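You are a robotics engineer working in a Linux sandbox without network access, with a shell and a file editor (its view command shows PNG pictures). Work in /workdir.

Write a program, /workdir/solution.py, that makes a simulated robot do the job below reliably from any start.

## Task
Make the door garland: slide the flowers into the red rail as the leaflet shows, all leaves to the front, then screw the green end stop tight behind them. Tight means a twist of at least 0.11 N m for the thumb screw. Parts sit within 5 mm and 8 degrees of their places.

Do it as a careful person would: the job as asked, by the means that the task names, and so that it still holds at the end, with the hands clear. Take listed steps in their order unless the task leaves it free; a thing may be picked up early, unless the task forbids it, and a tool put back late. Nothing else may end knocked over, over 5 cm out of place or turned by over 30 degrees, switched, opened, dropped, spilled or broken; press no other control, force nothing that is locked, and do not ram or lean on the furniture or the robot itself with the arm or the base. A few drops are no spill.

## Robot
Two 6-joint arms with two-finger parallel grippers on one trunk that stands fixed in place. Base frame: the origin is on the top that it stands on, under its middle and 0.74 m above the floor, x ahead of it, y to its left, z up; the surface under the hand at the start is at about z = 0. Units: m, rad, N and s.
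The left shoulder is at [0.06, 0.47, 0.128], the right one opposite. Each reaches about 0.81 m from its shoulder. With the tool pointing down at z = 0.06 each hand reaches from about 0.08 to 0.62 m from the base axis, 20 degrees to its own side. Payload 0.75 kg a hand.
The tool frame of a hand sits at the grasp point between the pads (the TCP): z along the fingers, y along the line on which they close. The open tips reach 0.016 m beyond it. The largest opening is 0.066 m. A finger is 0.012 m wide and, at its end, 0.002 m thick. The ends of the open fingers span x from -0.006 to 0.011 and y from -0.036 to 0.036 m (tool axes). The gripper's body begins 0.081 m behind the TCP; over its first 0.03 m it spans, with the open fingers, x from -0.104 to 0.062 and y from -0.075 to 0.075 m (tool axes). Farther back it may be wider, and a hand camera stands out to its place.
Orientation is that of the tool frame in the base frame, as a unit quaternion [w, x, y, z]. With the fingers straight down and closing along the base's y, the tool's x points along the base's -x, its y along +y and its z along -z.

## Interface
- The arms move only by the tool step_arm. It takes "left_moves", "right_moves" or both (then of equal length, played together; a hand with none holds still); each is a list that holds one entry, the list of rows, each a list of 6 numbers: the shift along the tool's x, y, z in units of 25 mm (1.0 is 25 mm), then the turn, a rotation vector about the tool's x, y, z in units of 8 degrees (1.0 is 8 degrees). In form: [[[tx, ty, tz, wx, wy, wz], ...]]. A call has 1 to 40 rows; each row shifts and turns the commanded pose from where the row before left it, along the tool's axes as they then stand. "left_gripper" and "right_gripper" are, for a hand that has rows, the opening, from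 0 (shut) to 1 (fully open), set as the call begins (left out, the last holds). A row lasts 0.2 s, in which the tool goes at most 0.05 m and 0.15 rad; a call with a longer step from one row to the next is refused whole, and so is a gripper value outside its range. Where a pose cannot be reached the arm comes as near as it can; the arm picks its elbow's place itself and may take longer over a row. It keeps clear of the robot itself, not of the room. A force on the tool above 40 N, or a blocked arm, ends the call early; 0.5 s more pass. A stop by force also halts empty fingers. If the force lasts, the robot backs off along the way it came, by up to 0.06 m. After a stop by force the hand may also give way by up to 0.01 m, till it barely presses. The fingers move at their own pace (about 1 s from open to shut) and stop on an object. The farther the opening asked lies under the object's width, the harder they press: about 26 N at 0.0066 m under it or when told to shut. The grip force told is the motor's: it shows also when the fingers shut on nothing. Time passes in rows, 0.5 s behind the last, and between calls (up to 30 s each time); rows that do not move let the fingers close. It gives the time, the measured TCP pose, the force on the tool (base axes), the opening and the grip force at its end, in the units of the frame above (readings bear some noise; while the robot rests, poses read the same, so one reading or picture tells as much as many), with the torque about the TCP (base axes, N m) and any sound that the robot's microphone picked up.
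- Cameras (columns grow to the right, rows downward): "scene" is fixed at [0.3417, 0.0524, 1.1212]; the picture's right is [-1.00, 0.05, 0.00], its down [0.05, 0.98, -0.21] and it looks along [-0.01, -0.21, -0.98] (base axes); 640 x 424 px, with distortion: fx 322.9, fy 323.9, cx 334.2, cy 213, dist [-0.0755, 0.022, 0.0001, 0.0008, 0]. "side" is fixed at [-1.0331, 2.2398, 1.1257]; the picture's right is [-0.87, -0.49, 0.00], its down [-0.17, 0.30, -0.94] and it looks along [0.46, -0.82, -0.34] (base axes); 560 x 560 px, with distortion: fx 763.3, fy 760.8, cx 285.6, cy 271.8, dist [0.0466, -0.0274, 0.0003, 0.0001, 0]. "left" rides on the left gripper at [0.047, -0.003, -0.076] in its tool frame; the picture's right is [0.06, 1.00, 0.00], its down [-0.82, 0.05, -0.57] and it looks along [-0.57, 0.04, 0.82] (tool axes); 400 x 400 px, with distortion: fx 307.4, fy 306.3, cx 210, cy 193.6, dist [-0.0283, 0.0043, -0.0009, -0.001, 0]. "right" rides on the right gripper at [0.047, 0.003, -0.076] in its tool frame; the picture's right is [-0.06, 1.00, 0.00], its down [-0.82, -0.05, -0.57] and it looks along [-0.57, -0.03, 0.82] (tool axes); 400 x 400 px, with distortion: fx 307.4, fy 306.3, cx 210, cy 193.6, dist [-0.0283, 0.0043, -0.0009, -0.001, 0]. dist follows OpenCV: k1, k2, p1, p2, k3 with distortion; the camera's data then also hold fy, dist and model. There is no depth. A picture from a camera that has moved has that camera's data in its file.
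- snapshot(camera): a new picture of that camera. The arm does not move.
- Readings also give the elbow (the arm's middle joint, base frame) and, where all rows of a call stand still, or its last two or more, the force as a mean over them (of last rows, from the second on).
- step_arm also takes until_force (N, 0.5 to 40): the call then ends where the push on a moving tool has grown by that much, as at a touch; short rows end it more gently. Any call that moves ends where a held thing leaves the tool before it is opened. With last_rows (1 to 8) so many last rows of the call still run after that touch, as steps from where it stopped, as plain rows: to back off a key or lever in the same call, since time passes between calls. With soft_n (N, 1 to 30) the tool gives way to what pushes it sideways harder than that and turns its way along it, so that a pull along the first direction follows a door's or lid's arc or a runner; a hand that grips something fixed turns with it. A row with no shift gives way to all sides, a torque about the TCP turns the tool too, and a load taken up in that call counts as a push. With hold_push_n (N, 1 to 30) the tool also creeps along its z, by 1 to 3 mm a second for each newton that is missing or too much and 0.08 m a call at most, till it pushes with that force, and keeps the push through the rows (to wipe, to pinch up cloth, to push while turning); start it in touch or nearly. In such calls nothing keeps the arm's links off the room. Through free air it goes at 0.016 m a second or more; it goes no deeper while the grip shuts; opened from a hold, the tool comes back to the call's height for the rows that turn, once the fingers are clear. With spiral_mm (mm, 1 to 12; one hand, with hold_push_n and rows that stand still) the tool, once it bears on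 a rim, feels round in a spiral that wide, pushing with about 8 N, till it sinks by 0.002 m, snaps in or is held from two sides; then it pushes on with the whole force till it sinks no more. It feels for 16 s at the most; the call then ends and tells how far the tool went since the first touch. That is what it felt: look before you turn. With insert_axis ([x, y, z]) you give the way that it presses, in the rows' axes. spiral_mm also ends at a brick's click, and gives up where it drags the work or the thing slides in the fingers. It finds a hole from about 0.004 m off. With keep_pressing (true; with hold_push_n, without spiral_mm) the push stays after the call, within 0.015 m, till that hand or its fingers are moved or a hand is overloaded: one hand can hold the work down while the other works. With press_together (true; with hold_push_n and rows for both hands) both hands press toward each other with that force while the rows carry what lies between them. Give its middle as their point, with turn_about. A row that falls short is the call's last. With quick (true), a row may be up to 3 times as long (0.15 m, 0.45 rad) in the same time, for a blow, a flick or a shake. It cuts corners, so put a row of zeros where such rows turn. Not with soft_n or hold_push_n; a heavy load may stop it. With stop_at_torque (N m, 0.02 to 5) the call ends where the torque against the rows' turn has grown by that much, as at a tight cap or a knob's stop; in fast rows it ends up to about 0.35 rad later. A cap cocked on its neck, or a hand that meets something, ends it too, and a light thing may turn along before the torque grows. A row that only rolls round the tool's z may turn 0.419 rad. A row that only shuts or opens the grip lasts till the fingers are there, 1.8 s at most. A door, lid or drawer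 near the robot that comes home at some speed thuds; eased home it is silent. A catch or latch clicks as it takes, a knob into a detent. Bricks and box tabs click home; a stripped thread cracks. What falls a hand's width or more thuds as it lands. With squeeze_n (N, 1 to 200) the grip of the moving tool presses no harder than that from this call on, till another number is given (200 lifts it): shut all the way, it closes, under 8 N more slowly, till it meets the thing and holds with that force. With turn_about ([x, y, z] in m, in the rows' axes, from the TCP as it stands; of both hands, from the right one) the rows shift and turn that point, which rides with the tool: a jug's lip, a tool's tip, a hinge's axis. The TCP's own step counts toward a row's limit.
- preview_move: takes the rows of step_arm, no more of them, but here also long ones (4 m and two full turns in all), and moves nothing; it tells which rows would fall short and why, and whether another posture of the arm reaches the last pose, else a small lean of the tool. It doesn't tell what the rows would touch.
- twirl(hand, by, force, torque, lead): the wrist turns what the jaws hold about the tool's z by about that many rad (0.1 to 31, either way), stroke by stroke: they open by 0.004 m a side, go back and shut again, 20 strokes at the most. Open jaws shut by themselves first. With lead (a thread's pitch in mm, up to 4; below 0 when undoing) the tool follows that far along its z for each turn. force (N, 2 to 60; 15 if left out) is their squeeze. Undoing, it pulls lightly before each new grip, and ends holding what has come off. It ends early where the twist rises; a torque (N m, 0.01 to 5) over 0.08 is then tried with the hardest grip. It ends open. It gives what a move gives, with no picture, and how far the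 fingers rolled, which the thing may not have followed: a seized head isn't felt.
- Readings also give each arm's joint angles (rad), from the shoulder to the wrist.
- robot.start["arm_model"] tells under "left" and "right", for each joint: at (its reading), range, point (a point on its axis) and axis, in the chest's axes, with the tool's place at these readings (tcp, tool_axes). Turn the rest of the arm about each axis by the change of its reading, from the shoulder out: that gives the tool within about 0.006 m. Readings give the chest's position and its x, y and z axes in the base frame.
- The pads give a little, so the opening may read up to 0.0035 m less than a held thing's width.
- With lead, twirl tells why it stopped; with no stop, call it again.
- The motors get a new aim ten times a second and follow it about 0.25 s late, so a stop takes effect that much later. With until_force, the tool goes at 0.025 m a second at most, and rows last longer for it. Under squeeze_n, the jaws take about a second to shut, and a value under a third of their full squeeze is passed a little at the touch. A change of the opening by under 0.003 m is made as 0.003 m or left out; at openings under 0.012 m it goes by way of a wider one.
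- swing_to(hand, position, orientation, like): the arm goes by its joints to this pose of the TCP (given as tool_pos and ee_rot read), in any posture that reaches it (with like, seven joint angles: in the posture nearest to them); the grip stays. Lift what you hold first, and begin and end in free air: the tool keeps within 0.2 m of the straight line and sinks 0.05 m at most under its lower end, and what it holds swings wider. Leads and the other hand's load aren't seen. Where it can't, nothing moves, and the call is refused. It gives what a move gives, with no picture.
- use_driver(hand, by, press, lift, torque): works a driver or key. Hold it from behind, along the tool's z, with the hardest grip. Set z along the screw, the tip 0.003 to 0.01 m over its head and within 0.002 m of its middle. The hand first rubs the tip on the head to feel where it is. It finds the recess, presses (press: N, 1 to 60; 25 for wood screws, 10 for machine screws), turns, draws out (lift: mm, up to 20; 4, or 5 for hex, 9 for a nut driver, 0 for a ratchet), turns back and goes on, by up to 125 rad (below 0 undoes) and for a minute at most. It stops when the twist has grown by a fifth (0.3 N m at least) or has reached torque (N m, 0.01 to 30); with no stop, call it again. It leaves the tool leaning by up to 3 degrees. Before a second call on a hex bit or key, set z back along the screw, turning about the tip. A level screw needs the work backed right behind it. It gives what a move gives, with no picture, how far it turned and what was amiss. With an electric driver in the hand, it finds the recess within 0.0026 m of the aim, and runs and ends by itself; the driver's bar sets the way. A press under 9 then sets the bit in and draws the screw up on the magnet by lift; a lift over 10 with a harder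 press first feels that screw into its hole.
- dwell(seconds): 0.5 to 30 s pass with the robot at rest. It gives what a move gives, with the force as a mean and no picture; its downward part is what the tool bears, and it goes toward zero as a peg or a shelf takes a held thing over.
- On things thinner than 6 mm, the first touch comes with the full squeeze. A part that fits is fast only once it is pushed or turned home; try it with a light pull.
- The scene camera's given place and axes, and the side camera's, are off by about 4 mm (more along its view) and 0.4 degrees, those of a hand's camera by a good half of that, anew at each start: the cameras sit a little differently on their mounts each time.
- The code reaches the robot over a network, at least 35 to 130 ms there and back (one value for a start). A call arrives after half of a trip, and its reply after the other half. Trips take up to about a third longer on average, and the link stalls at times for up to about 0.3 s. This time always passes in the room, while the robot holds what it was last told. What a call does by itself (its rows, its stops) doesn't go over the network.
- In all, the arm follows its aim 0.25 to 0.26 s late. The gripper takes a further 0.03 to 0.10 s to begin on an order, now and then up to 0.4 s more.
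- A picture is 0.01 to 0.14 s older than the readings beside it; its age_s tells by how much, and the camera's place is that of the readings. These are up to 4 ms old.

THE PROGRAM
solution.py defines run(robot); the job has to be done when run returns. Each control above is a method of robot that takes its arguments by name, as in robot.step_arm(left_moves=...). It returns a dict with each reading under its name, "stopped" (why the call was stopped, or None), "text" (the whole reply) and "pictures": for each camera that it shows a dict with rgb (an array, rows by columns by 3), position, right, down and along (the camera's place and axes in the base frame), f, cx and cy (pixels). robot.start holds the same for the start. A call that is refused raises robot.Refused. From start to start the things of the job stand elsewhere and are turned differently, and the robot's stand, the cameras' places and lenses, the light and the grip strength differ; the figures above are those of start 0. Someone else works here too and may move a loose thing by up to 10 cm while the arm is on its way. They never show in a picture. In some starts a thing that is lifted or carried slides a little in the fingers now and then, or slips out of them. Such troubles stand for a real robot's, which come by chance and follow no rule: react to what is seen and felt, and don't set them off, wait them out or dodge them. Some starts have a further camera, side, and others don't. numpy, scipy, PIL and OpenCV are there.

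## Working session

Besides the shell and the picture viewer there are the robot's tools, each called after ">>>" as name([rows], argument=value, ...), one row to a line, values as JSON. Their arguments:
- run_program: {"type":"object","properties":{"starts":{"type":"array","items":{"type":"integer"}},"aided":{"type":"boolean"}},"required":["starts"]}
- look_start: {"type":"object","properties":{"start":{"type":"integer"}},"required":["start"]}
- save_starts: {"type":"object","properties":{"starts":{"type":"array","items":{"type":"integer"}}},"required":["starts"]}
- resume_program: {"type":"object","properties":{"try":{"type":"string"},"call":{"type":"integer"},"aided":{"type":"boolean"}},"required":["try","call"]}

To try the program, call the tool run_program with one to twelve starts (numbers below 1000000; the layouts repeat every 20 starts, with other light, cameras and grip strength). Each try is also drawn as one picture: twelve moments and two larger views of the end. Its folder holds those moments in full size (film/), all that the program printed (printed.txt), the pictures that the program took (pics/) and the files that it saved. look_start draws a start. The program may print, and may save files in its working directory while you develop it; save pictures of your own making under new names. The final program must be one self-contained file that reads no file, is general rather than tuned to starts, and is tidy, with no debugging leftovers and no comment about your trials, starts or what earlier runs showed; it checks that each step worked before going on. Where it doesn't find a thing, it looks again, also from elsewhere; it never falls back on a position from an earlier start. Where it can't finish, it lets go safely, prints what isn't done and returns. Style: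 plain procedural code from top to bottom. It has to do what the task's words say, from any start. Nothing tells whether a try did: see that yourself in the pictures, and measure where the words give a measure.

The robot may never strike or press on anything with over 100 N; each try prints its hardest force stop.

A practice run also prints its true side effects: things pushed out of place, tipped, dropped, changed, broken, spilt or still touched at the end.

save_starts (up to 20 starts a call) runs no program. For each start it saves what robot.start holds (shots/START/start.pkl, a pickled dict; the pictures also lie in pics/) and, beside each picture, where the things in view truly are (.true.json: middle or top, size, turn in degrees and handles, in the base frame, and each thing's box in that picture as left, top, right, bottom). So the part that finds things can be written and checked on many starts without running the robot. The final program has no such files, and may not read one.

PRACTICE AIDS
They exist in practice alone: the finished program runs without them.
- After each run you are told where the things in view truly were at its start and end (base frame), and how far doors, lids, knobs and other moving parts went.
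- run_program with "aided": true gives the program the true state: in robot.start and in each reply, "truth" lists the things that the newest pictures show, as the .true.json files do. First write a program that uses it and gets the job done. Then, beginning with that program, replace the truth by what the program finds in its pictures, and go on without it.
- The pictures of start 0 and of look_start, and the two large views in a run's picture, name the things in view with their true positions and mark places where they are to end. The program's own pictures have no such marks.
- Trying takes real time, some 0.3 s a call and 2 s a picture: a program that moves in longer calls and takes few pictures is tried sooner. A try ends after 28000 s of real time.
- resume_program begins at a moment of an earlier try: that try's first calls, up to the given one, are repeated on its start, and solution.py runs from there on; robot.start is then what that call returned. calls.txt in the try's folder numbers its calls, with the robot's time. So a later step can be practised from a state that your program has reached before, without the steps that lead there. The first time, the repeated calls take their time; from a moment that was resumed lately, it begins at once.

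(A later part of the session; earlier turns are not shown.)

```bash
cd /workdir && cat src/00_head.py src/10_arm.py
```

```text
"""Makes the door garland: nine flowers into the rail, then the end stop and its screw."""
import functools
import math

import cv2
import numpy as np
from scipy.spatial import ConvexHull
from scipy.spatial.transform import Rotation

# ---------------------------------------------------------------- frames

X, Y, Z = np.eye(3)
MM = 0.001
DEG = math.pi / 180


def turn(vector):
    """Rotation matrix of a rotation vector."""
    return cv2.Rodrigues(np.asarray(vector, float))[0]


def turn_of(matrix):
    """Rotation vector of a rotation matrix."""
    return Rotation.from_matrix(matrix).as_rotvec()


def frame(position=(0, 0, 0), axes=None):
    pose = np.eye(4)
    pose[:3, 3] = position
    if axes is not None:
        pose[:3, :3] = axes
    return pose


def inverse(pose):
    return frame(-pose[:3, :3].T @ pose[:3, 3], pose[:3, :3].T)


def apply(pose, points):
    return np.asarray(points, float) @ pose[:3, :3].T + pose[:3, 3]


def shifted(pose, shift):
    return frame(pose[:3, 3] + shift, pose[:3, :3])


def backed(pose, distance):
    """A tool's pose drawn back along its fingers."""
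    return shifted(pose, -distance * pose[:3, 2])


def at_height(pose, z):
    return shifted(pose, (z - pose[2, 3]) * Z)


def unit(vector):
    return np.asarray(vector, float) / max(np.linalg.norm(vector), 1e-12)


def wrap(angle):
    return (angle + math.pi) % (2 * math.pi) - math.pi


def heading(vector):
    return math.atan2(vector[1], vector[0])


def angle_between(a, b):
    return math.acos(np.clip(unit(a) @ unit(b), -1, 1))


def tilt_of(pose):
    return angle_between(pose[:3, 2], Z)


def shortest_turn(a, b):
    """Rotation vector that takes direction a to direction b."""
    return unit(np.cross(a, b)) * angle_between(a, b)


def nudged(pose, step, pivot):
    """A pose shifted and turned about one of its own points; the step is in the outer frame."""
    point = apply(pose, pivot)
    spin = turn(step[3:])
    return frame(point + step[:3] + spin @ (pose[:3, 3] - point), spin @ pose[:3, :3])


def step_between(pose, other, pivot):
    return np.r_[apply(other, pivot) - apply(pose, pivot), turn_of(other[:3, :3] @ pose[:3, :3].T)]


def down(yaw, pitch=0.0):
    """Tool axes with the fingers down and the camera looking along yaw.
    A positive pitch raises the camera's side of the hand."""
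    return turn(yaw * Z) @ turn(pitch * Y) @ np.diag([-1.0, 1.0, -1.0])


# ---------------------------------------------------------------- arm

HANDS = ("left", "right")
SIDE = {"left": 1, "right": -1}
UPPER_ARM = np.array([0.05955, 0.0, 0.3])
FOREARM, HAND_LENGTH = 0.3, 0.2
JOINT_LOW = np.array([-3.0, -1.75, 0.42, -2.95, 0.25, -2.98])
JOINT_HIGH = np.array([3.0, 1.18, 3.0, 2.95, 2.15, 2.98])
FULL_OPENING = 0.066

S = {}  # what is known of the robot and the room during a run


def shoulder(hand):
    return S["shoulder"][hand]


def forward(hand, q):
    axes = turn(q[0] * Z) @ turn(q[1] * Y)
    place = shoulder(hand) + axes @ UPPER_ARM
    axes = axes @ turn(q[2] * Y)
    place = place + FOREARM * axes[:, 2]
    axes = axes @ turn(q[3] * Z) @ turn(q[4] * Y) @ turn(q[5] * Z)
    return frame(place + HAND_LENGTH * axes[:, 2], axes)


def joints_for(hand, pose):
    wrist = pose[:3, 3] - HAND_LENGTH * pose[:3, 2] - shoulder(hand)
    upper = np.linalg.norm(UPPER_ARM)
    crank = math.atan2(UPPER_ARM[0], UPPER_ARM[2])
    bend = math.acos(np.clip((wrist @ wrist - upper ** 2 - FOREARM ** 2) / (2 * upper * FOREARM), -1, 1))
    waist = heading(wrist)
    lift = (math.atan2(math.hypot(wrist[0], wrist[1]), wrist[2]) - crank
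            - math.atan2(FOREARM * math.sin(bend), upper + FOREARM * math.cos(bend)))
    rest = (turn(waist * Z) @ turn((lift + bend + crank) * Y)).T @ pose[:3, :3]
    return np.array([waist, lift, bend + crank, math.atan2(rest[1, 2], rest[0, 2]),
                     math.acos(np.clip(rest[2, 2], -1, 1)), math.atan2(rest[2, 1], -rest[2, 0])])


def give(hand, q, errors):
    """How far the joints truly stand from their readings: a fixed part and one that grows with the arm's reach."""
    forearm = math.sin(q[1] + q[2])
    return errors[:6] + [0, errors[18] * (math.sin(q[1] + 0.2) + forearm - 1.2), errors[19] * (forearm - 0.9), 0, 0, 0]


def tool_at(hand, q, errors):
    return nudged(np.eye(4), errors[6:12], shoulder(hand)) @ forward(hand, q + give(hand, q, errors))


def readings_for(hand, pose):
    """The joint readings at which the tool truly has this pose."""
    errors = S["errors"][hand]
    q = joints_for(hand, inverse(nudged(np.eye(4), errors[6:12], shoulder(hand))) @ pose)
    return q - give(hand, q, errors)


def can_reach(hand, pose):
    q = readings_for(hand, pose)
    return (q > JOINT_LOW + 0.04).all() and (q < JOINT_HIGH - 0.04).all()


def note(reply):
    S["reply"] = reply
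    return reply


def read_pose(hand):
    w, x, y, z = S["reply"][hand + "_ee_rot"]
    return frame(S["reply"][hand + "_tool_pos"], Rotation.from_quat([x, y, z, w]).as_matrix())


def read_joints(hand):
    return joints_for(hand, read_pose(hand))


def tool(hand):
    return tool_at(hand, read_joints(hand), S["errors"][hand])


def opening(hand):
    return S["reply"][hand + "_gripper_width"]


def lead(hand, q, way):
    """How far each joint's aim has to lie ahead of it while it moves the given way (+1 or -1)."""
    pose = forward(hand, q)
    reach = np.linalg.norm((pose[:3, 3] - 0.14 * pose[:3, 2] - shoulder(hand))[:2])
    sag = np.array([0, -0.048 * reach, -0.010, 0, 0.003, 0])
    friction = np.array([0.003, 0.006 + 0.034 * reach, 0.010, 0.003, 0.004, 0.003])
    return sag + way * friction * S["friction"][hand]


def lean_and_yaw(hand, pose):
    """An orientation as a lean from straight down and a yaw within the wrist's range."""
    lean = shortest_turn(-Z, pose[:3, 2])
    yaw = heading(-(turn(-lean) @ pose[:3, 0]))
    q = joints_for(hand, pose)
    middle = q[0] - q[5] - 0.5 * q[3]
    return lean, middle + wrap(yaw - middle)


def straight_path(hand, start, end, speed):
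    (lean0, yaw0), (lean1, yaw1) = lean_and_yaw(hand, start), lean_and_yaw(hand, end)
    shift = end[:3, 3] - start[:3, 3]
    swing = np.linalg.norm(lean1 - lean0) + abs(yaw1 - yaw0)
    count = 1 + int(max(np.linalg.norm(shift) / (0.2 * speed), swing / min(0.105, speed)))
    return [frame(start[:3, 3] + t * shift, turn(lean0 + t * (lean1 - lean0)) @ down(yaw0 + t * (yaw1 - yaw0)))
            for t in np.arange(1, count + 1) / count]


def send_aims(hand, aims, rest=1, **options):
    """Plays a list of joint aims as rows; returns why it was stopped, or None."""
    rows, before = [], forward(hand, S["aim"][hand])
    for q in aims:
        after = forward(hand, q)
        step = inverse(before) @ after
        swing = turn_of(step[:3, :3])
        parts = 1 + int(max(np.linalg.norm(step[:3, 3]) / 0.048, np.linalg.norm(swing) / 0.145))
        for k in range(parts):
            shift = turn(-swing * k / parts) @ step[:3, 3] / parts
            rows.append([*(shift / 0.025), *(swing / parts / (8 * DEG))])
        before = after
    rows += [[0.0] * 6] * rest
    if aims:
        S["aim"][hand] = np.array(aims[-1])
    for first in range(0, len(rows), 40):
        reply = note(S["robot"].step_arm(**{hand + "_moves": [rows[first:first + 40]]}, **S["order"].pop(hand, {}), **options))
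        stopped = reply["stopped"]
        if not stopped and "out of reach" in reply["text"]:
            note(S["robot"].swing_to(hand=hand, position=reply[hand + "_tool_pos"], orientation=reply[hand + "_ee_rot"]))
            stopped = "out of reach"
        if stopped:
            S["aim"][hand] = read_joints(hand)
            S["way"][hand] = np.zeros(6)
            return stopped
    return None


def follow(hand, joint_path, touching=False, **options):
    """Moves through joint angles, with the aims set ahead by what friction and sag take."""
    at, old_way = read_joints(hand), S["way"][hand]
    way, run, aim, aims = old_way.copy(), np.zeros(6), S["aim"][hand].copy(), []
    for q in joint_path:
        moves = np.abs(q - at) > 0.0004
        new_way = np.where(moves, np.sign(q - at), way)
        run = np.where(new_way == way, run, 0) + np.where(moves, np.abs(q - at), 0)
        way, at = new_way, np.where(moves, q, at)
        aim = np.where(moves, q + lead(hand, q, way), aim)
        aims.append(aim)
    stopped = send_aims(hand, aims, **options)
    if stopped:
        return stopped
    S["way"][hand] = way
    if not touching:
        q = read_joints(hand)
        short = (at - q) * way
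        span = np.abs(lead(hand, q, 1) - lead(hand, q, -1))
        reversed_ = (way * old_way < 0) & (run > 0.004) & (run < 0.25)
        change = np.where(reversed_, np.clip(0.25 * short / span, -0.1, 0.1), 0)
        S["friction"][hand] = np.clip(S["friction"][hand] * (1 + change), 0.5, 1.7)
        slid = (run > 0.0015) & (short < 0.8 * run)
        S["aim"][hand] = np.where(slid, q + lead(hand, q, way), S["aim"][hand])
    return None


def move(hand, poses, speed=0.16, **options):
    """Moves the tool in straight lines through poses."""
    path, at = [], tool(hand)
    for pose in poses:
        path += straight_path(hand, at, pose, speed)
        at = pose
    return follow(hand, [readings_for(hand, pose) for pose in path], **options)


def settle(hand, pose, point=(0, 0, 0), within=0.0005, tries=5, slack=None):
    """Corrects in small steps till a point of the tool is in place; along the direction slack it matters little.
    Each joint that moves lands a little off, the shoulder and the elbow most when turned back, so few are used."""
    scale = np.diag([1, 1, 0.6, 0.06, 0.06, 0.06])
    if slack is not None:
        scale[:3, :3] = np.eye(3) - 0.85 * np.outer(slack, slack)
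    for _ in range(tries):
        here, q, way = tool(hand), read_joints(hand), S["way"][hand]
        miss = scale @ step_between(here, pose, point)
        if np.linalg.norm(miss[:3]) < within and np.linalg.norm(miss[3:]) < 3 * within:
            break
        slopes = scale @ np.column_stack([step_between(here, tool_at(hand, q + 1e-5 * axis, S["errors"][hand]), point)
                                          for axis in np.eye(6)]) / 1e-5

        def likely_miss(step):
            scatter = 0.002 * (step != 0) * (1 + (step * way < 0) * np.array([0, 1, 1, 0, 0, 0]))
            return np.sum((miss - slopes @ step) ** 2) + np.sum((slopes * scatter) ** 2)

        step = min((used * np.linalg.lstsq(slopes * used, miss, rcond=None)[0]
                    for used in map(np.array, np.ndindex((2,) * 6)) if used[:5].any()), key=likely_miss)
        if follow(hand, [q + step]):
            break
        stuck = (np.abs(step) > 0.0004) & ((read_joints(hand) - q) * step < 0.3 * step ** 2)
        S["aim"][hand] -= stuck * (0.3 * step + 0.08 * np.sign(step) * (lead(hand, q, 1) - lead(hand, q, -1)))
    return step_between(tool(hand), pose, point)


def set_grip(hand, width, rest=1, **options):
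    """Sets the fingers' opening; without rest, they only begin to move with the arm's next move."""
    S["order"][hand] = {hand + "_gripper": min(1.0, width / FULL_OPENING), **options}
    return send_aims(hand, [], rest=rest)


def start_arms(robot):
    S.clear()
    S.update(robot=robot, reply=robot.start, shoulder={}, aim={}, way={}, friction={}, errors={}, order={})
    for hand in HANDS:
        S["shoulder"][hand] = np.add(robot.start["chest position"], robot.start["arm_model"][hand]["point"][1])
        S["friction"][hand] = np.ones(6)
        S["errors"][hand] = np.zeros(20)
        S["way"][hand] = np.zeros(6)
        q = read_joints(hand)
        S["aim"][hand] = q + lead(hand, q, 0)
```

```bash
cd /workdir && cat src/20_paint.py src/25_models.py src/30_fit.py
```

```text
# ---------------------------------------------------------------- colours

BLUE, WOOD, GREEN, WHITE, DARK, RED, ORANGE, YELLOW, GOLD, ROSE = range(10)
ANY = -1

# How each paint looks: weight, then the middle and the spread of (warmth, greenness, log brightness).
SHADES = [
    (BLUE, 0.6, -0.53, -0.01, 5.5, 0.032, 0.021, 0.27),
    (BLUE, 0.8, -0.51, -0.01, 5.6, 0.034, 0.021, 0.23),
    (WOOD, 0.6, 0.23, 0.00, 5.8, 0.035, 0.015, 0.24),
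    (WOOD, 0.8, 0.26, 0.00, 5.6, 0.025, 0.015, 0.29),
    (GREEN, 0.3, -0.26, 0.40, 4.5, 0.082, 0.159, 0.36),
    (GREEN, 0.4, -0.06, 0.44, 5.1, 0.028, 0.062, 0.25),
    (GREEN, 0.5, 0.02, 0.38, 5.5, 0.048, 0.084, 0.26),
    (GREEN, 0.7, 0.04, 0.61, 5.1, 0.026, 0.061, 0.25),
    (GREEN, 0.2, 0.01, 0.20, 5.0, 0.030, 0.040, 0.25),
    (WHITE, 0.9, 0.04, 0.01, 6.0, 0.024, 0.015, 0.34),
    (WHITE, 0.4, 0.08, 0.03, 5.3, 0.029, 0.019, 0.34),
    (DARK, 0.6, -0.03, -0.04, 4.4, 0.054, 0.024, 0.30),
    (DARK, 0.8, 0.05, -0.01, 4.4, 0.050, 0.022, 0.36),
    (DARK, 0.2, 0.05, 0.40, 3.7, 0.070, 0.130, 0.22),
    (RED, 0.2, 0.07, -0.39, 4.4, 0.099, 0.056, 0.40),
    (RED, 0.4, 0.15, -0.14, 5.5, 0.035, 0.040, 0.27),
    (RED, 0.4, 0.26, -0.25, 5.2, 0.038, 0.037, 0.33),
    (RED, 0.5, 0.36, -0.35, 5.0, 0.036, 0.037, 0.31),
    (RED, 0.6, 0.44, -0.43, 4.8, 0.038, 0.040, 0.37),
    (ORANGE, 0.8, 0.62, -0.22, 4.9, 0.039, 0.033, 0.26),
    (ORANGE, 0.6, 0.64, -0.31, 4.4, 0.040, 0.048, 0.30),
    (YELLOW, 1.0, 0.52, 0.16, 5.0, 0.031, 0.036, 0.34),
    (GOLD, 0.3, 0.04, 0.05, 6.6, 0.050, 0.040, 0.16),
    (GOLD, 0.2, 0.13, 0.19, 5.0, 0.118, 0.063, 0.23),
    (GOLD, 0.3, 0.22, 0.17, 6.4, 0.061, 0.034, 0.18),
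    (GOLD, 0.4, 0.36, 0.15, 6.1, 0.031, 0.029, 0.21),
    (GOLD, 0.8, 0.40, 0.13, 5.7, 0.026, 0.018, 0.25),
    (GOLD, 0.3, 0.46, 0.08, 4.9, 0.040, 0.030, 0.30),
    (ROSE, 0.6, 0.49, -0.51, 3.5, 0.083, 0.071, 0.32),
    (ROSE, 0.8, 0.64, -0.66, 4.1, 0.043, 0.043, 0.31),
]
WOOD_COLOUR = np.array([1.0, 0.72, 0.43])


def shade_of(rgb):
    red, green, blue = cv2.split(rgb)
    total = red + green + blue + 12
    return (red - blue) / total, (2 * green - red - blue) / total, np.log(total)


def white_balance(camera, rgb):
    """Gains that take a camera's colour cast out, judged by the table's wood in its pictures so far."""
    warmth, greenness, brightness = shade_of(rgb)
    wood = rgb[(np.abs(warmth - 0.26) < 0.11) & (np.abs(greenness) < 0.06) & (brightness > 4.8)]
    seen = S["wood"].setdefault(camera, [])
    if len(wood) > 6000:
        seen.append(np.median(wood / wood[:, :1], axis=0))
    gains = WOOD_COLOUR / np.median(seen, axis=0) if seen else np.ones(3)
    return np.clip(gains / gains.mean(), 0.8, 1.2).astype(np.float32)


def paint_chances(rgb):
    """For each pixel and paint, how well the colour suits it: 1 for the likeliest paint."""
    shade = shade_of(rgb)
    chances = np.zeros((10,) + rgb.shape[:2], np.float32)
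    for paint, weight, *numbers in SHADES:
        off = 1 + sum(((values - middle) / spread) ** 2 for values, middle, spread in zip(shade, numbers, numbers[3:])) / 7
        chances[paint] = np.maximum(chances[paint], (weight / math.prod(numbers[3:])) ** 0.6 / (off * off * off))
    return chances / chances.max(0)


# ---------------------------------------------------------------- shapes, in millimetres, made of convex parts

def part(paint, points, traced=True):
    points = np.asarray(points, float) * MM
    middle = (points.min(0) + points.max(0)) / 2
    return {"paint": paint, "points": points, "traced": traced, "middle": middle,
            "planes": np.unique(np.round(ConvexHull(points).equations, 6), axis=0).astype(np.float32),
            "radius": np.linalg.norm(points - middle, axis=1).max()}


def prism(paint, plan, low, high, traced=True):
    return part(paint, [(x, y, z) for z in (low, high) for x, y in plan], traced)


def oblong(xs, ys):
    return [(x, y) for x in xs for y in ys]


def topped(paint, plan, low, high, side=ANY):
    """A prism of which only the top face has a dependable colour."""
    return [prism(paint, plan, high - 0.2, high), prism(side, plan, low, high - 0.2, traced=False)]


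def turned(paint, profile, sides=16, at=(0, 0), traced=True):
    ring = np.arange(sides) * 2 * math.pi / sides
    return part(paint, [(at[0] + r * math.cos(a), at[1] + r * math.sin(a), z) for r, z in profile for a in ring], traced)


def rail_parts():
    """The origin lies on the board under the screw hole; y runs to the closed end."""
    parts = topped(RED, oblong((-15, 15), (-21, 369.5)), 0, 6, RED) + topped(RED, oblong((-10, 10), (364, 369.5)), 6, 13, RED)
    parts.append(turned(DARK, [(2.75, 5.9), (2.75, 6.05)]))
    for s in (-1, 1):
        parts += topped(RED, oblong((12 * s, 15 * s), (-21, 25.2)), 6, 11.1, RED)
        parts += topped(GOLD, [(15.1 * s, 25.2), (9 * s, 25.2), (5.5 * s, 32.2), (5.5 * s, 364), (15.1 * s, 364)], 11, 13.1)
        parts.append(prism(ANY, oblong((10.5 * s, 15 * s), (25.2, 369.5)), 6, 11, traced=False))
    return parts


def board_parts():
    """The board and the blocks that hold the rail, in the rail's frame."""
    parts = topped(BLUE, oblong((-94.8, 165.2), (-196, 464)), -12, 0)
    for ys in ((-32.9, -21.8), (370.2, 381.3)):
        parts += topped(WOOD, oblong((-12, 12), ys), 0, 5.1)
    for s in (-1, 1):
        for ys in ((52.4, 76.3), (297.4, 321.3)):
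            parts += topped(WOOD, oblong((15.7 * s, 27.1 * s), ys), 0, 7.1)
    return parts


def finger_parts(width, margin=0):
    parts = []
    for s in (-1, 1):
        inner, more = width / MM / 2 - margin, 2 * margin
        tip = [(x, s * (inner + y), 16.1 + margin) for x in (-1.6 - margin, 8.4 + margin) for y in (0, 2 + more)]
        root = [(x, s * (inner + y), -55) for x in (-27.2 - margin, 22.1 + margin) for y in (7.1, 34.7 + more)]
        parts.append(part(DARK, tip + root))
    return parts


def slider_parts(paint):
    """The origin lies under the middle of the foot; y runs along the foot and the leaf points to -x."""
    foot = [(a * x, b * y) for a in (-1, 1) for b in (-1, 1) for x, y in ((10, 15), (7, 19))]
    parts = [prism(WHITE, foot, 0, 3.2), turned(GREEN, [(4.1, 3.2), (4.1, 11)], 8), turned(GREEN, [(8.5, 11), (8.5, 12.2)], 12)]
    if paint == WHITE:
        buds = turned(WHITE, [(8, 17.5), (13.2, 20.5), (14.2, 23.5), (12, 27), (7.5, 30.3), (2, 32)])
        return parts + [turned(GREEN, [(3, 12.2), (7, 17.5)], 8), {**buds, "trust": 0.25}]
    leaf = [(-x, s * w, 11.9 - x / 64 + z) for s in (-1, 1) for z in (-0.3, 0.3) for x, w in
            ((6, 4.5), (14, 9.4), (25, 13.2), (38, 14.7), (51, 13.4), (64, 9.7), (74, 5.5), (83, 0.2))]
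    radii = (7, 14.4, 16.5, 17.9, 15.2, 7) if paint == ROSE else (11, 17.2, 18, 16.7, 12.9, 6)
    head = turned(paint, list(zip(radii, (13, 16.5, 21.5, 26, 30.5, 34))), 20)
    return parts + [part(GREEN, leaf), {**head, "trust": 0.4 if paint == ROSE else 1.0}]


def squashed(parts, across, share):
    """A soft thing's parts as the fingers squeeze them along a direction."""
    scale = np.eye(3) - (1 - share) * np.outer(across, across)
    return [{**piece, **part(piece["paint"], piece["points"] @ scale / MM, piece["traced"])} for piece in parts]


def stop_parts():
    return [prism(GREEN, oblong((-9.9, 9.9), (-19, 19)), 0, 15), turned(DARK, [(3.2, 14.9), (3.2, 15.05)])]


def screw_parts():
    """The origin lies at the tip."""
    parts = [turned(GOLD, [(r, low), (r, high)]) for r, low, high in
             ((2.2, 0, 18), (6.9, 18, 20.4), (4.4, 20.4, 34.2), (12.2, 34.2, 46.3))]
    return parts + [{**turned(WHITE, [(11.6, 46.3), (10.6, 48.7)]), "trust": 0.4}, turned(GREEN, [(7, 48.6), (4, 49)])]


def post_parts():
    """The wooden holder of the screw, in the rail's frame."""
    return [turned(WOOD, [(9.1, 22.1), (9.1, 22.3)], at=POST), turned(ANY, [(9.1, 0), (9.1, 22.1)], at=POST, traced=False),
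            turned(DARK, [(3, 22.2), (3, 22.35)], at=POST)]


POST = (15.1, -146.1)
RAIL_PARTS, BOARD_PARTS = rail_parts(), board_parts()


# ---------------------------------------------------------------- fitting models to pictures

def given_pose(picture):
    axes = np.column_stack([picture["right"], picture["down"], picture["along"]])
    return frame(picture["position"], Rotation.from_matrix(axes).as_matrix())


def develop(camera, picture):
    """A picture with the lens distortion taken out, the chance of each paint at each pixel,
    and how plainly a pixel lies within one paint rather than in the blur between two."""
    lens = np.array([[picture["f"], 0, picture["cx"]], [0, picture.get("fy", picture["f"]), picture["cy"]], [0, 0, 1]])
    size = picture["rgb"].shape[1::-1]
    maps = cv2.initUndistortRectifyMap(lens, np.asarray(picture.get("dist", np.zeros(5)), float), None, lens,
                                       size, cv2.CV_32FC1)
    rgb = cv2.remap(picture["rgb"].astype(np.float32), *maps, cv2.INTER_CUBIC, borderMode=cv2.BORDER_REPLICATE)
    rgb = cv2.GaussianBlur(np.clip(rgb, 0, 255), (0, 0), 0.7)
    rgb *= white_balance(camera, rgb)
    given, paints = given_pose(picture), paint_chances(rgb)
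    plain = np.max([cv2.erode(chance, np.ones((3, 3))) for chance in paints], axis=0)
    return {"rgb": rgb, "paints": paints, "plain": plain, "focal": np.diag(lens)[:2], "centre": lens[:2, 2],
            "size": np.array(size), "given": given, "pose": given, "hiders": []}


def pixels_of(view, points):
    """Pixels of points in the camera's frame."""
    return points[..., :2] / np.maximum(points[..., 2:], 1e-4) * view["focal"] + view["centre"]


def rays_of(view, pixels):
    pixels = np.asarray(pixels, float)
    return np.concatenate([(pixels - view["centre"]) / view["focal"], np.ones(pixels.shape[:-1] + (1,))], -1)


def seen_at(view, points):
    return pixels_of(view, apply(inverse(view["pose"]), points))


def on_level(view, pixels, z):
    """Where the rays of some pixels meet a level plane."""
    rays, eye = rays_of(view, pixels) @ view["pose"][:3, :3].T, view["pose"][:3, 3]
    return eye + rays * (z - eye[2]) / np.minimum(rays[..., 2:], -1e-3)


def sample(image, pixels):
    pixels = pixels.astype(np.float32)
    return cv2.remap(image, pixels[..., 0], pixels[..., 1], cv2.INTER_LINEAR, borderMode=cv2.BORDER_REPLICATE)


def first_hit(parts, pose, rays):
    """Depth and number of the first part that each ray meets (-1 for none); pose is in the camera's frame."""
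    back = np.linalg.inv(pose)
    eye, ways = back[:3, 3], (rays @ back[:3, :3].T).astype(np.float32)
    lengths = (ways ** 2).sum(1)
    depth, which = np.full(len(rays), np.inf), np.full(len(rays), -1)
    for number, part in enumerate(parts):
        to_middle = part["middle"] - eye
        near = np.flatnonzero(to_middle @ to_middle - (ways @ to_middle) ** 2 / lengths < part["radius"] ** 2)
        if not len(near):
            continue
        slope = part["planes"][:, :3] @ ways[near].T
        slope[slope == 0] = 1e-9
        meet = -(part["planes"][:, :3] @ eye + part["planes"][:, 3]).astype(np.float32)[:, None] / slope
        enter, leave = np.where(slope < 0, meet, 0).max(0), np.where(slope > 0, meet, np.inf).min(0)
        hit = (enter < leave) & (enter < depth[near])
        depth[near[hit]], which[near[hit]] = enter[hit], number
    return depth, which


def hidden(view, rays, depth, others=()):
    """Which rays are blocked, nearer than depth, by the fingers or by other things given in the camera's frame."""
    blocked = np.zeros(len(rays), bool)
    for parts, pose in [*view["hiders"], *others]:
        blocked |= first_hit(parts, pose, rays)[0] < depth
    return blocked


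def outline(view, parts, pose, spacing, inset, others=()):
    """Points on a model's visible borders between paints: model points, normals, parts and outer paints."""
    points, normals, numbers = [], [], []
    for number, part in enumerate(parts):
        if not part["traced"]:
            continue
        corners = part["points"]
        depth = apply(pose, corners)[:, 2] - 0.02
        if depth.max() <= 0:
            continue
        if depth.min() < 0:
            front, rear = corners[depth > 0], corners[depth <= 0]
            share = (depth[depth > 0][:, None] / (depth[depth > 0][:, None] - depth[depth <= 0]))[..., None]
            corners = np.vstack([front, (front[:, None] + share * (rear - front[:, None])).reshape(-1, 3)])
        seen = apply(pose, corners)
        pixels = pixels_of(view, seen)
        if (pixels.max(0) < 0).any() or (pixels.min(0) > view["size"]).any():
            continue
        a = cv2.convexHull(pixels.astype(np.float32), returnPoints=False)[:, 0]
        b = np.roll(a, -1)
        sides = pixels[b] - pixels[a]
        lengths = np.linalg.norm(sides, axis=1)
        ends = np.cumsum(lengths)
        marks = np.arange(spacing / 2, ends[-1], spacing)
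        side = np.searchsorted(ends, marks)
        share = 1 - (ends[side] - marks) / lengths[side]
        a, b = a[side], b[side]
        share = share * seen[a, 2] / (share * seen[a, 2] + (1 - share) * seen[b, 2])
        points.append(corners[a] + share[:, None] * (corners[b] - corners[a]))
        normals.append(sides[side][:, ::-1] * [1, -1] / lengths[side, None])
        numbers.append(np.full(len(side), number))
    if not points:
        return np.zeros((0, 3)), np.zeros((0, 2)), np.zeros(0, int), np.zeros(0, int)
    points, normals, numbers = np.vstack(points), np.vstack(normals), np.concatenate(numbers)
    pixels = pixels_of(view, apply(pose, points))
    keep = ((pixels > 3) & (pixels < view["size"] - 4)).all(1)
    points, normals, numbers, pixels = points[keep], normals[keep], numbers[keep], pixels[keep]
    rays = rays_of(view, np.vstack([pixels + k * normals for k in (-inset, -0.3, 0.3, inset)]))
    depth = np.tile(apply(pose, points)[:, 2], 4)
    paint = np.array([part["paint"] for part in parts] + [ANY])
    hit = first_hit(parts, pose, rays)[1].reshape(4, -1)
    inner, outer = paint[hit[1]], paint[hit[2]]
    keep = (hit[1] == numbers) & (inner != outer) & (paint[hit[0]] == inner) & (paint[hit[3]] != inner)
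    outer = np.where(paint[hit[3]] == outer, outer, ANY)
    keep &= ~hidden(view, rays, depth + 0.004, others).reshape(4, -1).any(0)
    return points[keep], normals[keep], numbers[keep], outer[keep]


def find_edges(view, pixels, normals, inner, outer, reach, inset):
    """Along each normal, the offset of the best border between the two paints, and how good it is."""
    steps = np.arange(-reach - inset, reach + inset + 0.1, 0.5)
    gap = int(round(2 * inset))
    line = pixels[:, None] + steps[:, None] * normals[:, None]
    along = normals[:, None, ::-1] * [1, -1]
    colours = sum(sample(view["rgb"], line + k * along) for k in (-1, 0, 1)) / 3
    cells = np.clip(np.round(line).astype(int), 0, view["size"] - 1)
    rows = np.arange(len(pixels))
    is_inner = view["paints"][inner[:, None], cells[..., 1], cells[..., 0]]
    is_outer = np.where(outer[:, None] == ANY, 1 - is_inner, view["paints"][outer[:, None], cells[..., 1], cells[..., 0]])
    match = np.sqrt(np.clip(is_inner[:, :-2 * gap] * is_outer[:, 2 * gap:], 0, 1))
    change = np.linalg.norm(colours[:, gap + 1:1 - gap] - colours[:, gap - 1:-1 - gap], axis=2)
    offsets = steps[gap:-gap]
    peak = np.zeros(change.shape, bool)
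    peak[:, 1:-1] = (change[:, 1:-1] >= change[:, :-2]) & (change[:, 1:-1] > change[:, 2:])
    merit = peak * match * change / (change + 6)
    best = np.clip((merit * (1 - 0.5 * (offsets / reach) ** 2)).argmax(1), 1, len(offsets) - 2)
    left, middle, right = (change[rows, best + k] for k in (-1, 0, 1))
    fine = np.clip(0.5 * (left - right) / np.minimum(left - 2 * middle + right, -1e-6), -1, 1)
    return offsets[best] + 0.5 * fine, merit[rows, best]


def edge_terms(view, parts, pose, pivot, reach, spacing, others):
    """For a model at a pose in the room, one row for each point of its outline: how far each of the six
    ways to move shifts the point, where the edge was found, how clearly, and how far the shape is trusted."""
    back = inverse(view["pose"])
    in_camera = back @ pose
    inset = 2.5 if np.linalg.norm(apply(in_camera, parts[0]["middle"])) < 0.17 else 1.5
    others = [(other, back @ place) for other, place in others]
    points, normals, numbers, outer = outline(view, parts, in_camera, spacing, inset, others)
    if len(points) < 3:
        return np.zeros((0, 9))
    inner, trust = np.array([(piece["paint"], piece.get("trust", 1.0)) for piece in parts])[numbers].T
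    seen = apply(in_camera, points)
    offsets, merits = find_edges(view, pixels_of(view, seen), normals, inner.astype(int), outer, reach, inset)
    across = normals * view["focal"] / seen[:, 2:]
    pull = np.column_stack([across, -(across * seen[:, :2]).sum(1) / seen[:, 2]]) @ back[:3, :3]
    return np.column_stack([pull, np.cross(apply(pose, points) - apply(pose, pivot), pull), offsets, merits, trust])


def fit(views, parts, guess, spread, pivot=(0, 0, 0), reaches=(10, 7, 5, 3, 3), spacing=4, others=(), prior=None):
    """Refines a pose on the edges in some pictures. spread tells how far it may lie from the prior (or the guess):
    three shifts and three turns in the room's axes, or their information matrix. Returns the pose, the share
    of its edges that were found, and the information matrix of what they tell."""
    pose, prior = guess, guess if prior is None else prior
    firmness = np.diag(np.asarray(spread, float) ** -2.0) if np.ndim(spread) == 1 else spread
    found, told = 0.0, np.zeros((6, 6))
    for reach in reaches:
        terms = np.vstack([edge_terms(view, parts, pose, pivot, reach, spacing, others) for view in views])
        if len(terms) < 6:
            return pose, 0.0, np.zeros((6, 6))
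        slopes, (offsets, merits, trust) = terms[:, :6], terms[:, 6:].T
        to_prior, step = step_between(pose, prior, pivot), np.zeros(6)
        for width in (0.6, 0.4, 0.25, 0.25):
            miss = (offsets - slopes @ step) / np.maximum(width * reach, 0.8 / trust)
            weights = trust ** 2 * merits * (merits > 0.08) / (1 + miss ** 2) ** 2 * spacing / 8
            told = slopes.T @ (slopes * weights[:, None])
            step = np.linalg.solve(told + firmness, slopes.T @ (weights * offsets) + firmness @ to_prior)
        pose = nudged(pose, step, pivot)
        found = np.average((merits > 0.15) & (np.abs(offsets - slopes @ step) < 1.5 / trust), weights=trust)
    return pose, found, told


def drawn(view, parts, pose, step=1):
    """A model's paints in a window of a picture (ANY where it is not), and that window as two slices.
    The parts are drawn in the order of their height in the model, those nearest to the camera last."""
    in_camera = inverse(view["pose"]) @ pose
    eye = inverse(in_camera)[2, 3]
    shapes = []
    for piece in sorted(parts, key=lambda piece: -abs(eye - piece["middle"][2])):
        seen = apply(in_camera, piece["points"])
        if seen[:, 2].min() > 0.01:
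            shapes.append((piece["paint"], cv2.convexHull(pixels_of(view, seen).astype(np.float32))[:, 0]))
    corners = np.vstack([shape for _, shape in shapes] or [np.zeros((1, 2))])
    low, high = (np.clip(bound, 0, view["size"]).astype(int) for bound in (corners.min(0), corners.max(0) + 2))
    paints = np.full(-((low - high) // step)[::-1], ANY, np.int8)
    for paint, shape in shapes if paints.size else []:
        cv2.fillConvexPoly(paints, np.round((shape - low) * 16 / step).astype(np.int32), int(paint), shift=4)
    return paints, (slice(low[1], high[1], step), slice(low[0], high[0], step))


def overlap(views, parts, pose):
    """How much of a model's area has the right colour, less how much has a wrong one, and all the area
    that could be judged. Both are in square millimetres, summed over the pictures."""
    gain = area = 0.0
    for view in views:
        scale = np.linalg.norm(pose[:3, 3] - view["pose"][:3, 3]) / view["focal"][0] / MM
        step = max(1, int(1.2 / scale))
        paints, window = drawn(view, parts, pose, step)
        judged = (paints != ANY) & view["free"][window]
        chances = view["paints"][(slice(None),) + window][(paints[judged], *np.nonzero(judged))]
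        right, wrong = chances.sum(), ((1 - chances) * (0.2 + 0.8 * view["plain"][window][judged])).sum()
        gain += (right - wrong) * (scale * step) ** 2
        area += (right + wrong) * (scale * step) ** 2
    return gain, area


def search(views, parts, groups, spread, pivot, rounds, settle):
    """Starts from the best poses of each group and tries others near them, in ever smaller steps."""
    chance = np.random.default_rng(0)

    def ranked(entries):
        return sorted(entries, key=lambda entry: -entry[0])

    best = [entry for group in groups
            for entry in ranked((overlap(views, parts, pose)[0], pose) for pose in group)[:1 + 3 // len(groups)]]
    for number in range(rounds):
        for place, (gain, pose) in enumerate(best):
            for _ in range(12):
                trial = settle(nudged(pose, chance.normal(size=6) * spread * 0.8 ** number, pivot))
                trial_gain = overlap(views, parts, trial)[0]
                if trial_gain > gain:
                    gain, pose = trial_gain, trial
            best[place] = gain, pose
        best = ranked(best)[:max(1, int(0.75 * len(best)))]
    return best[0][1]
```

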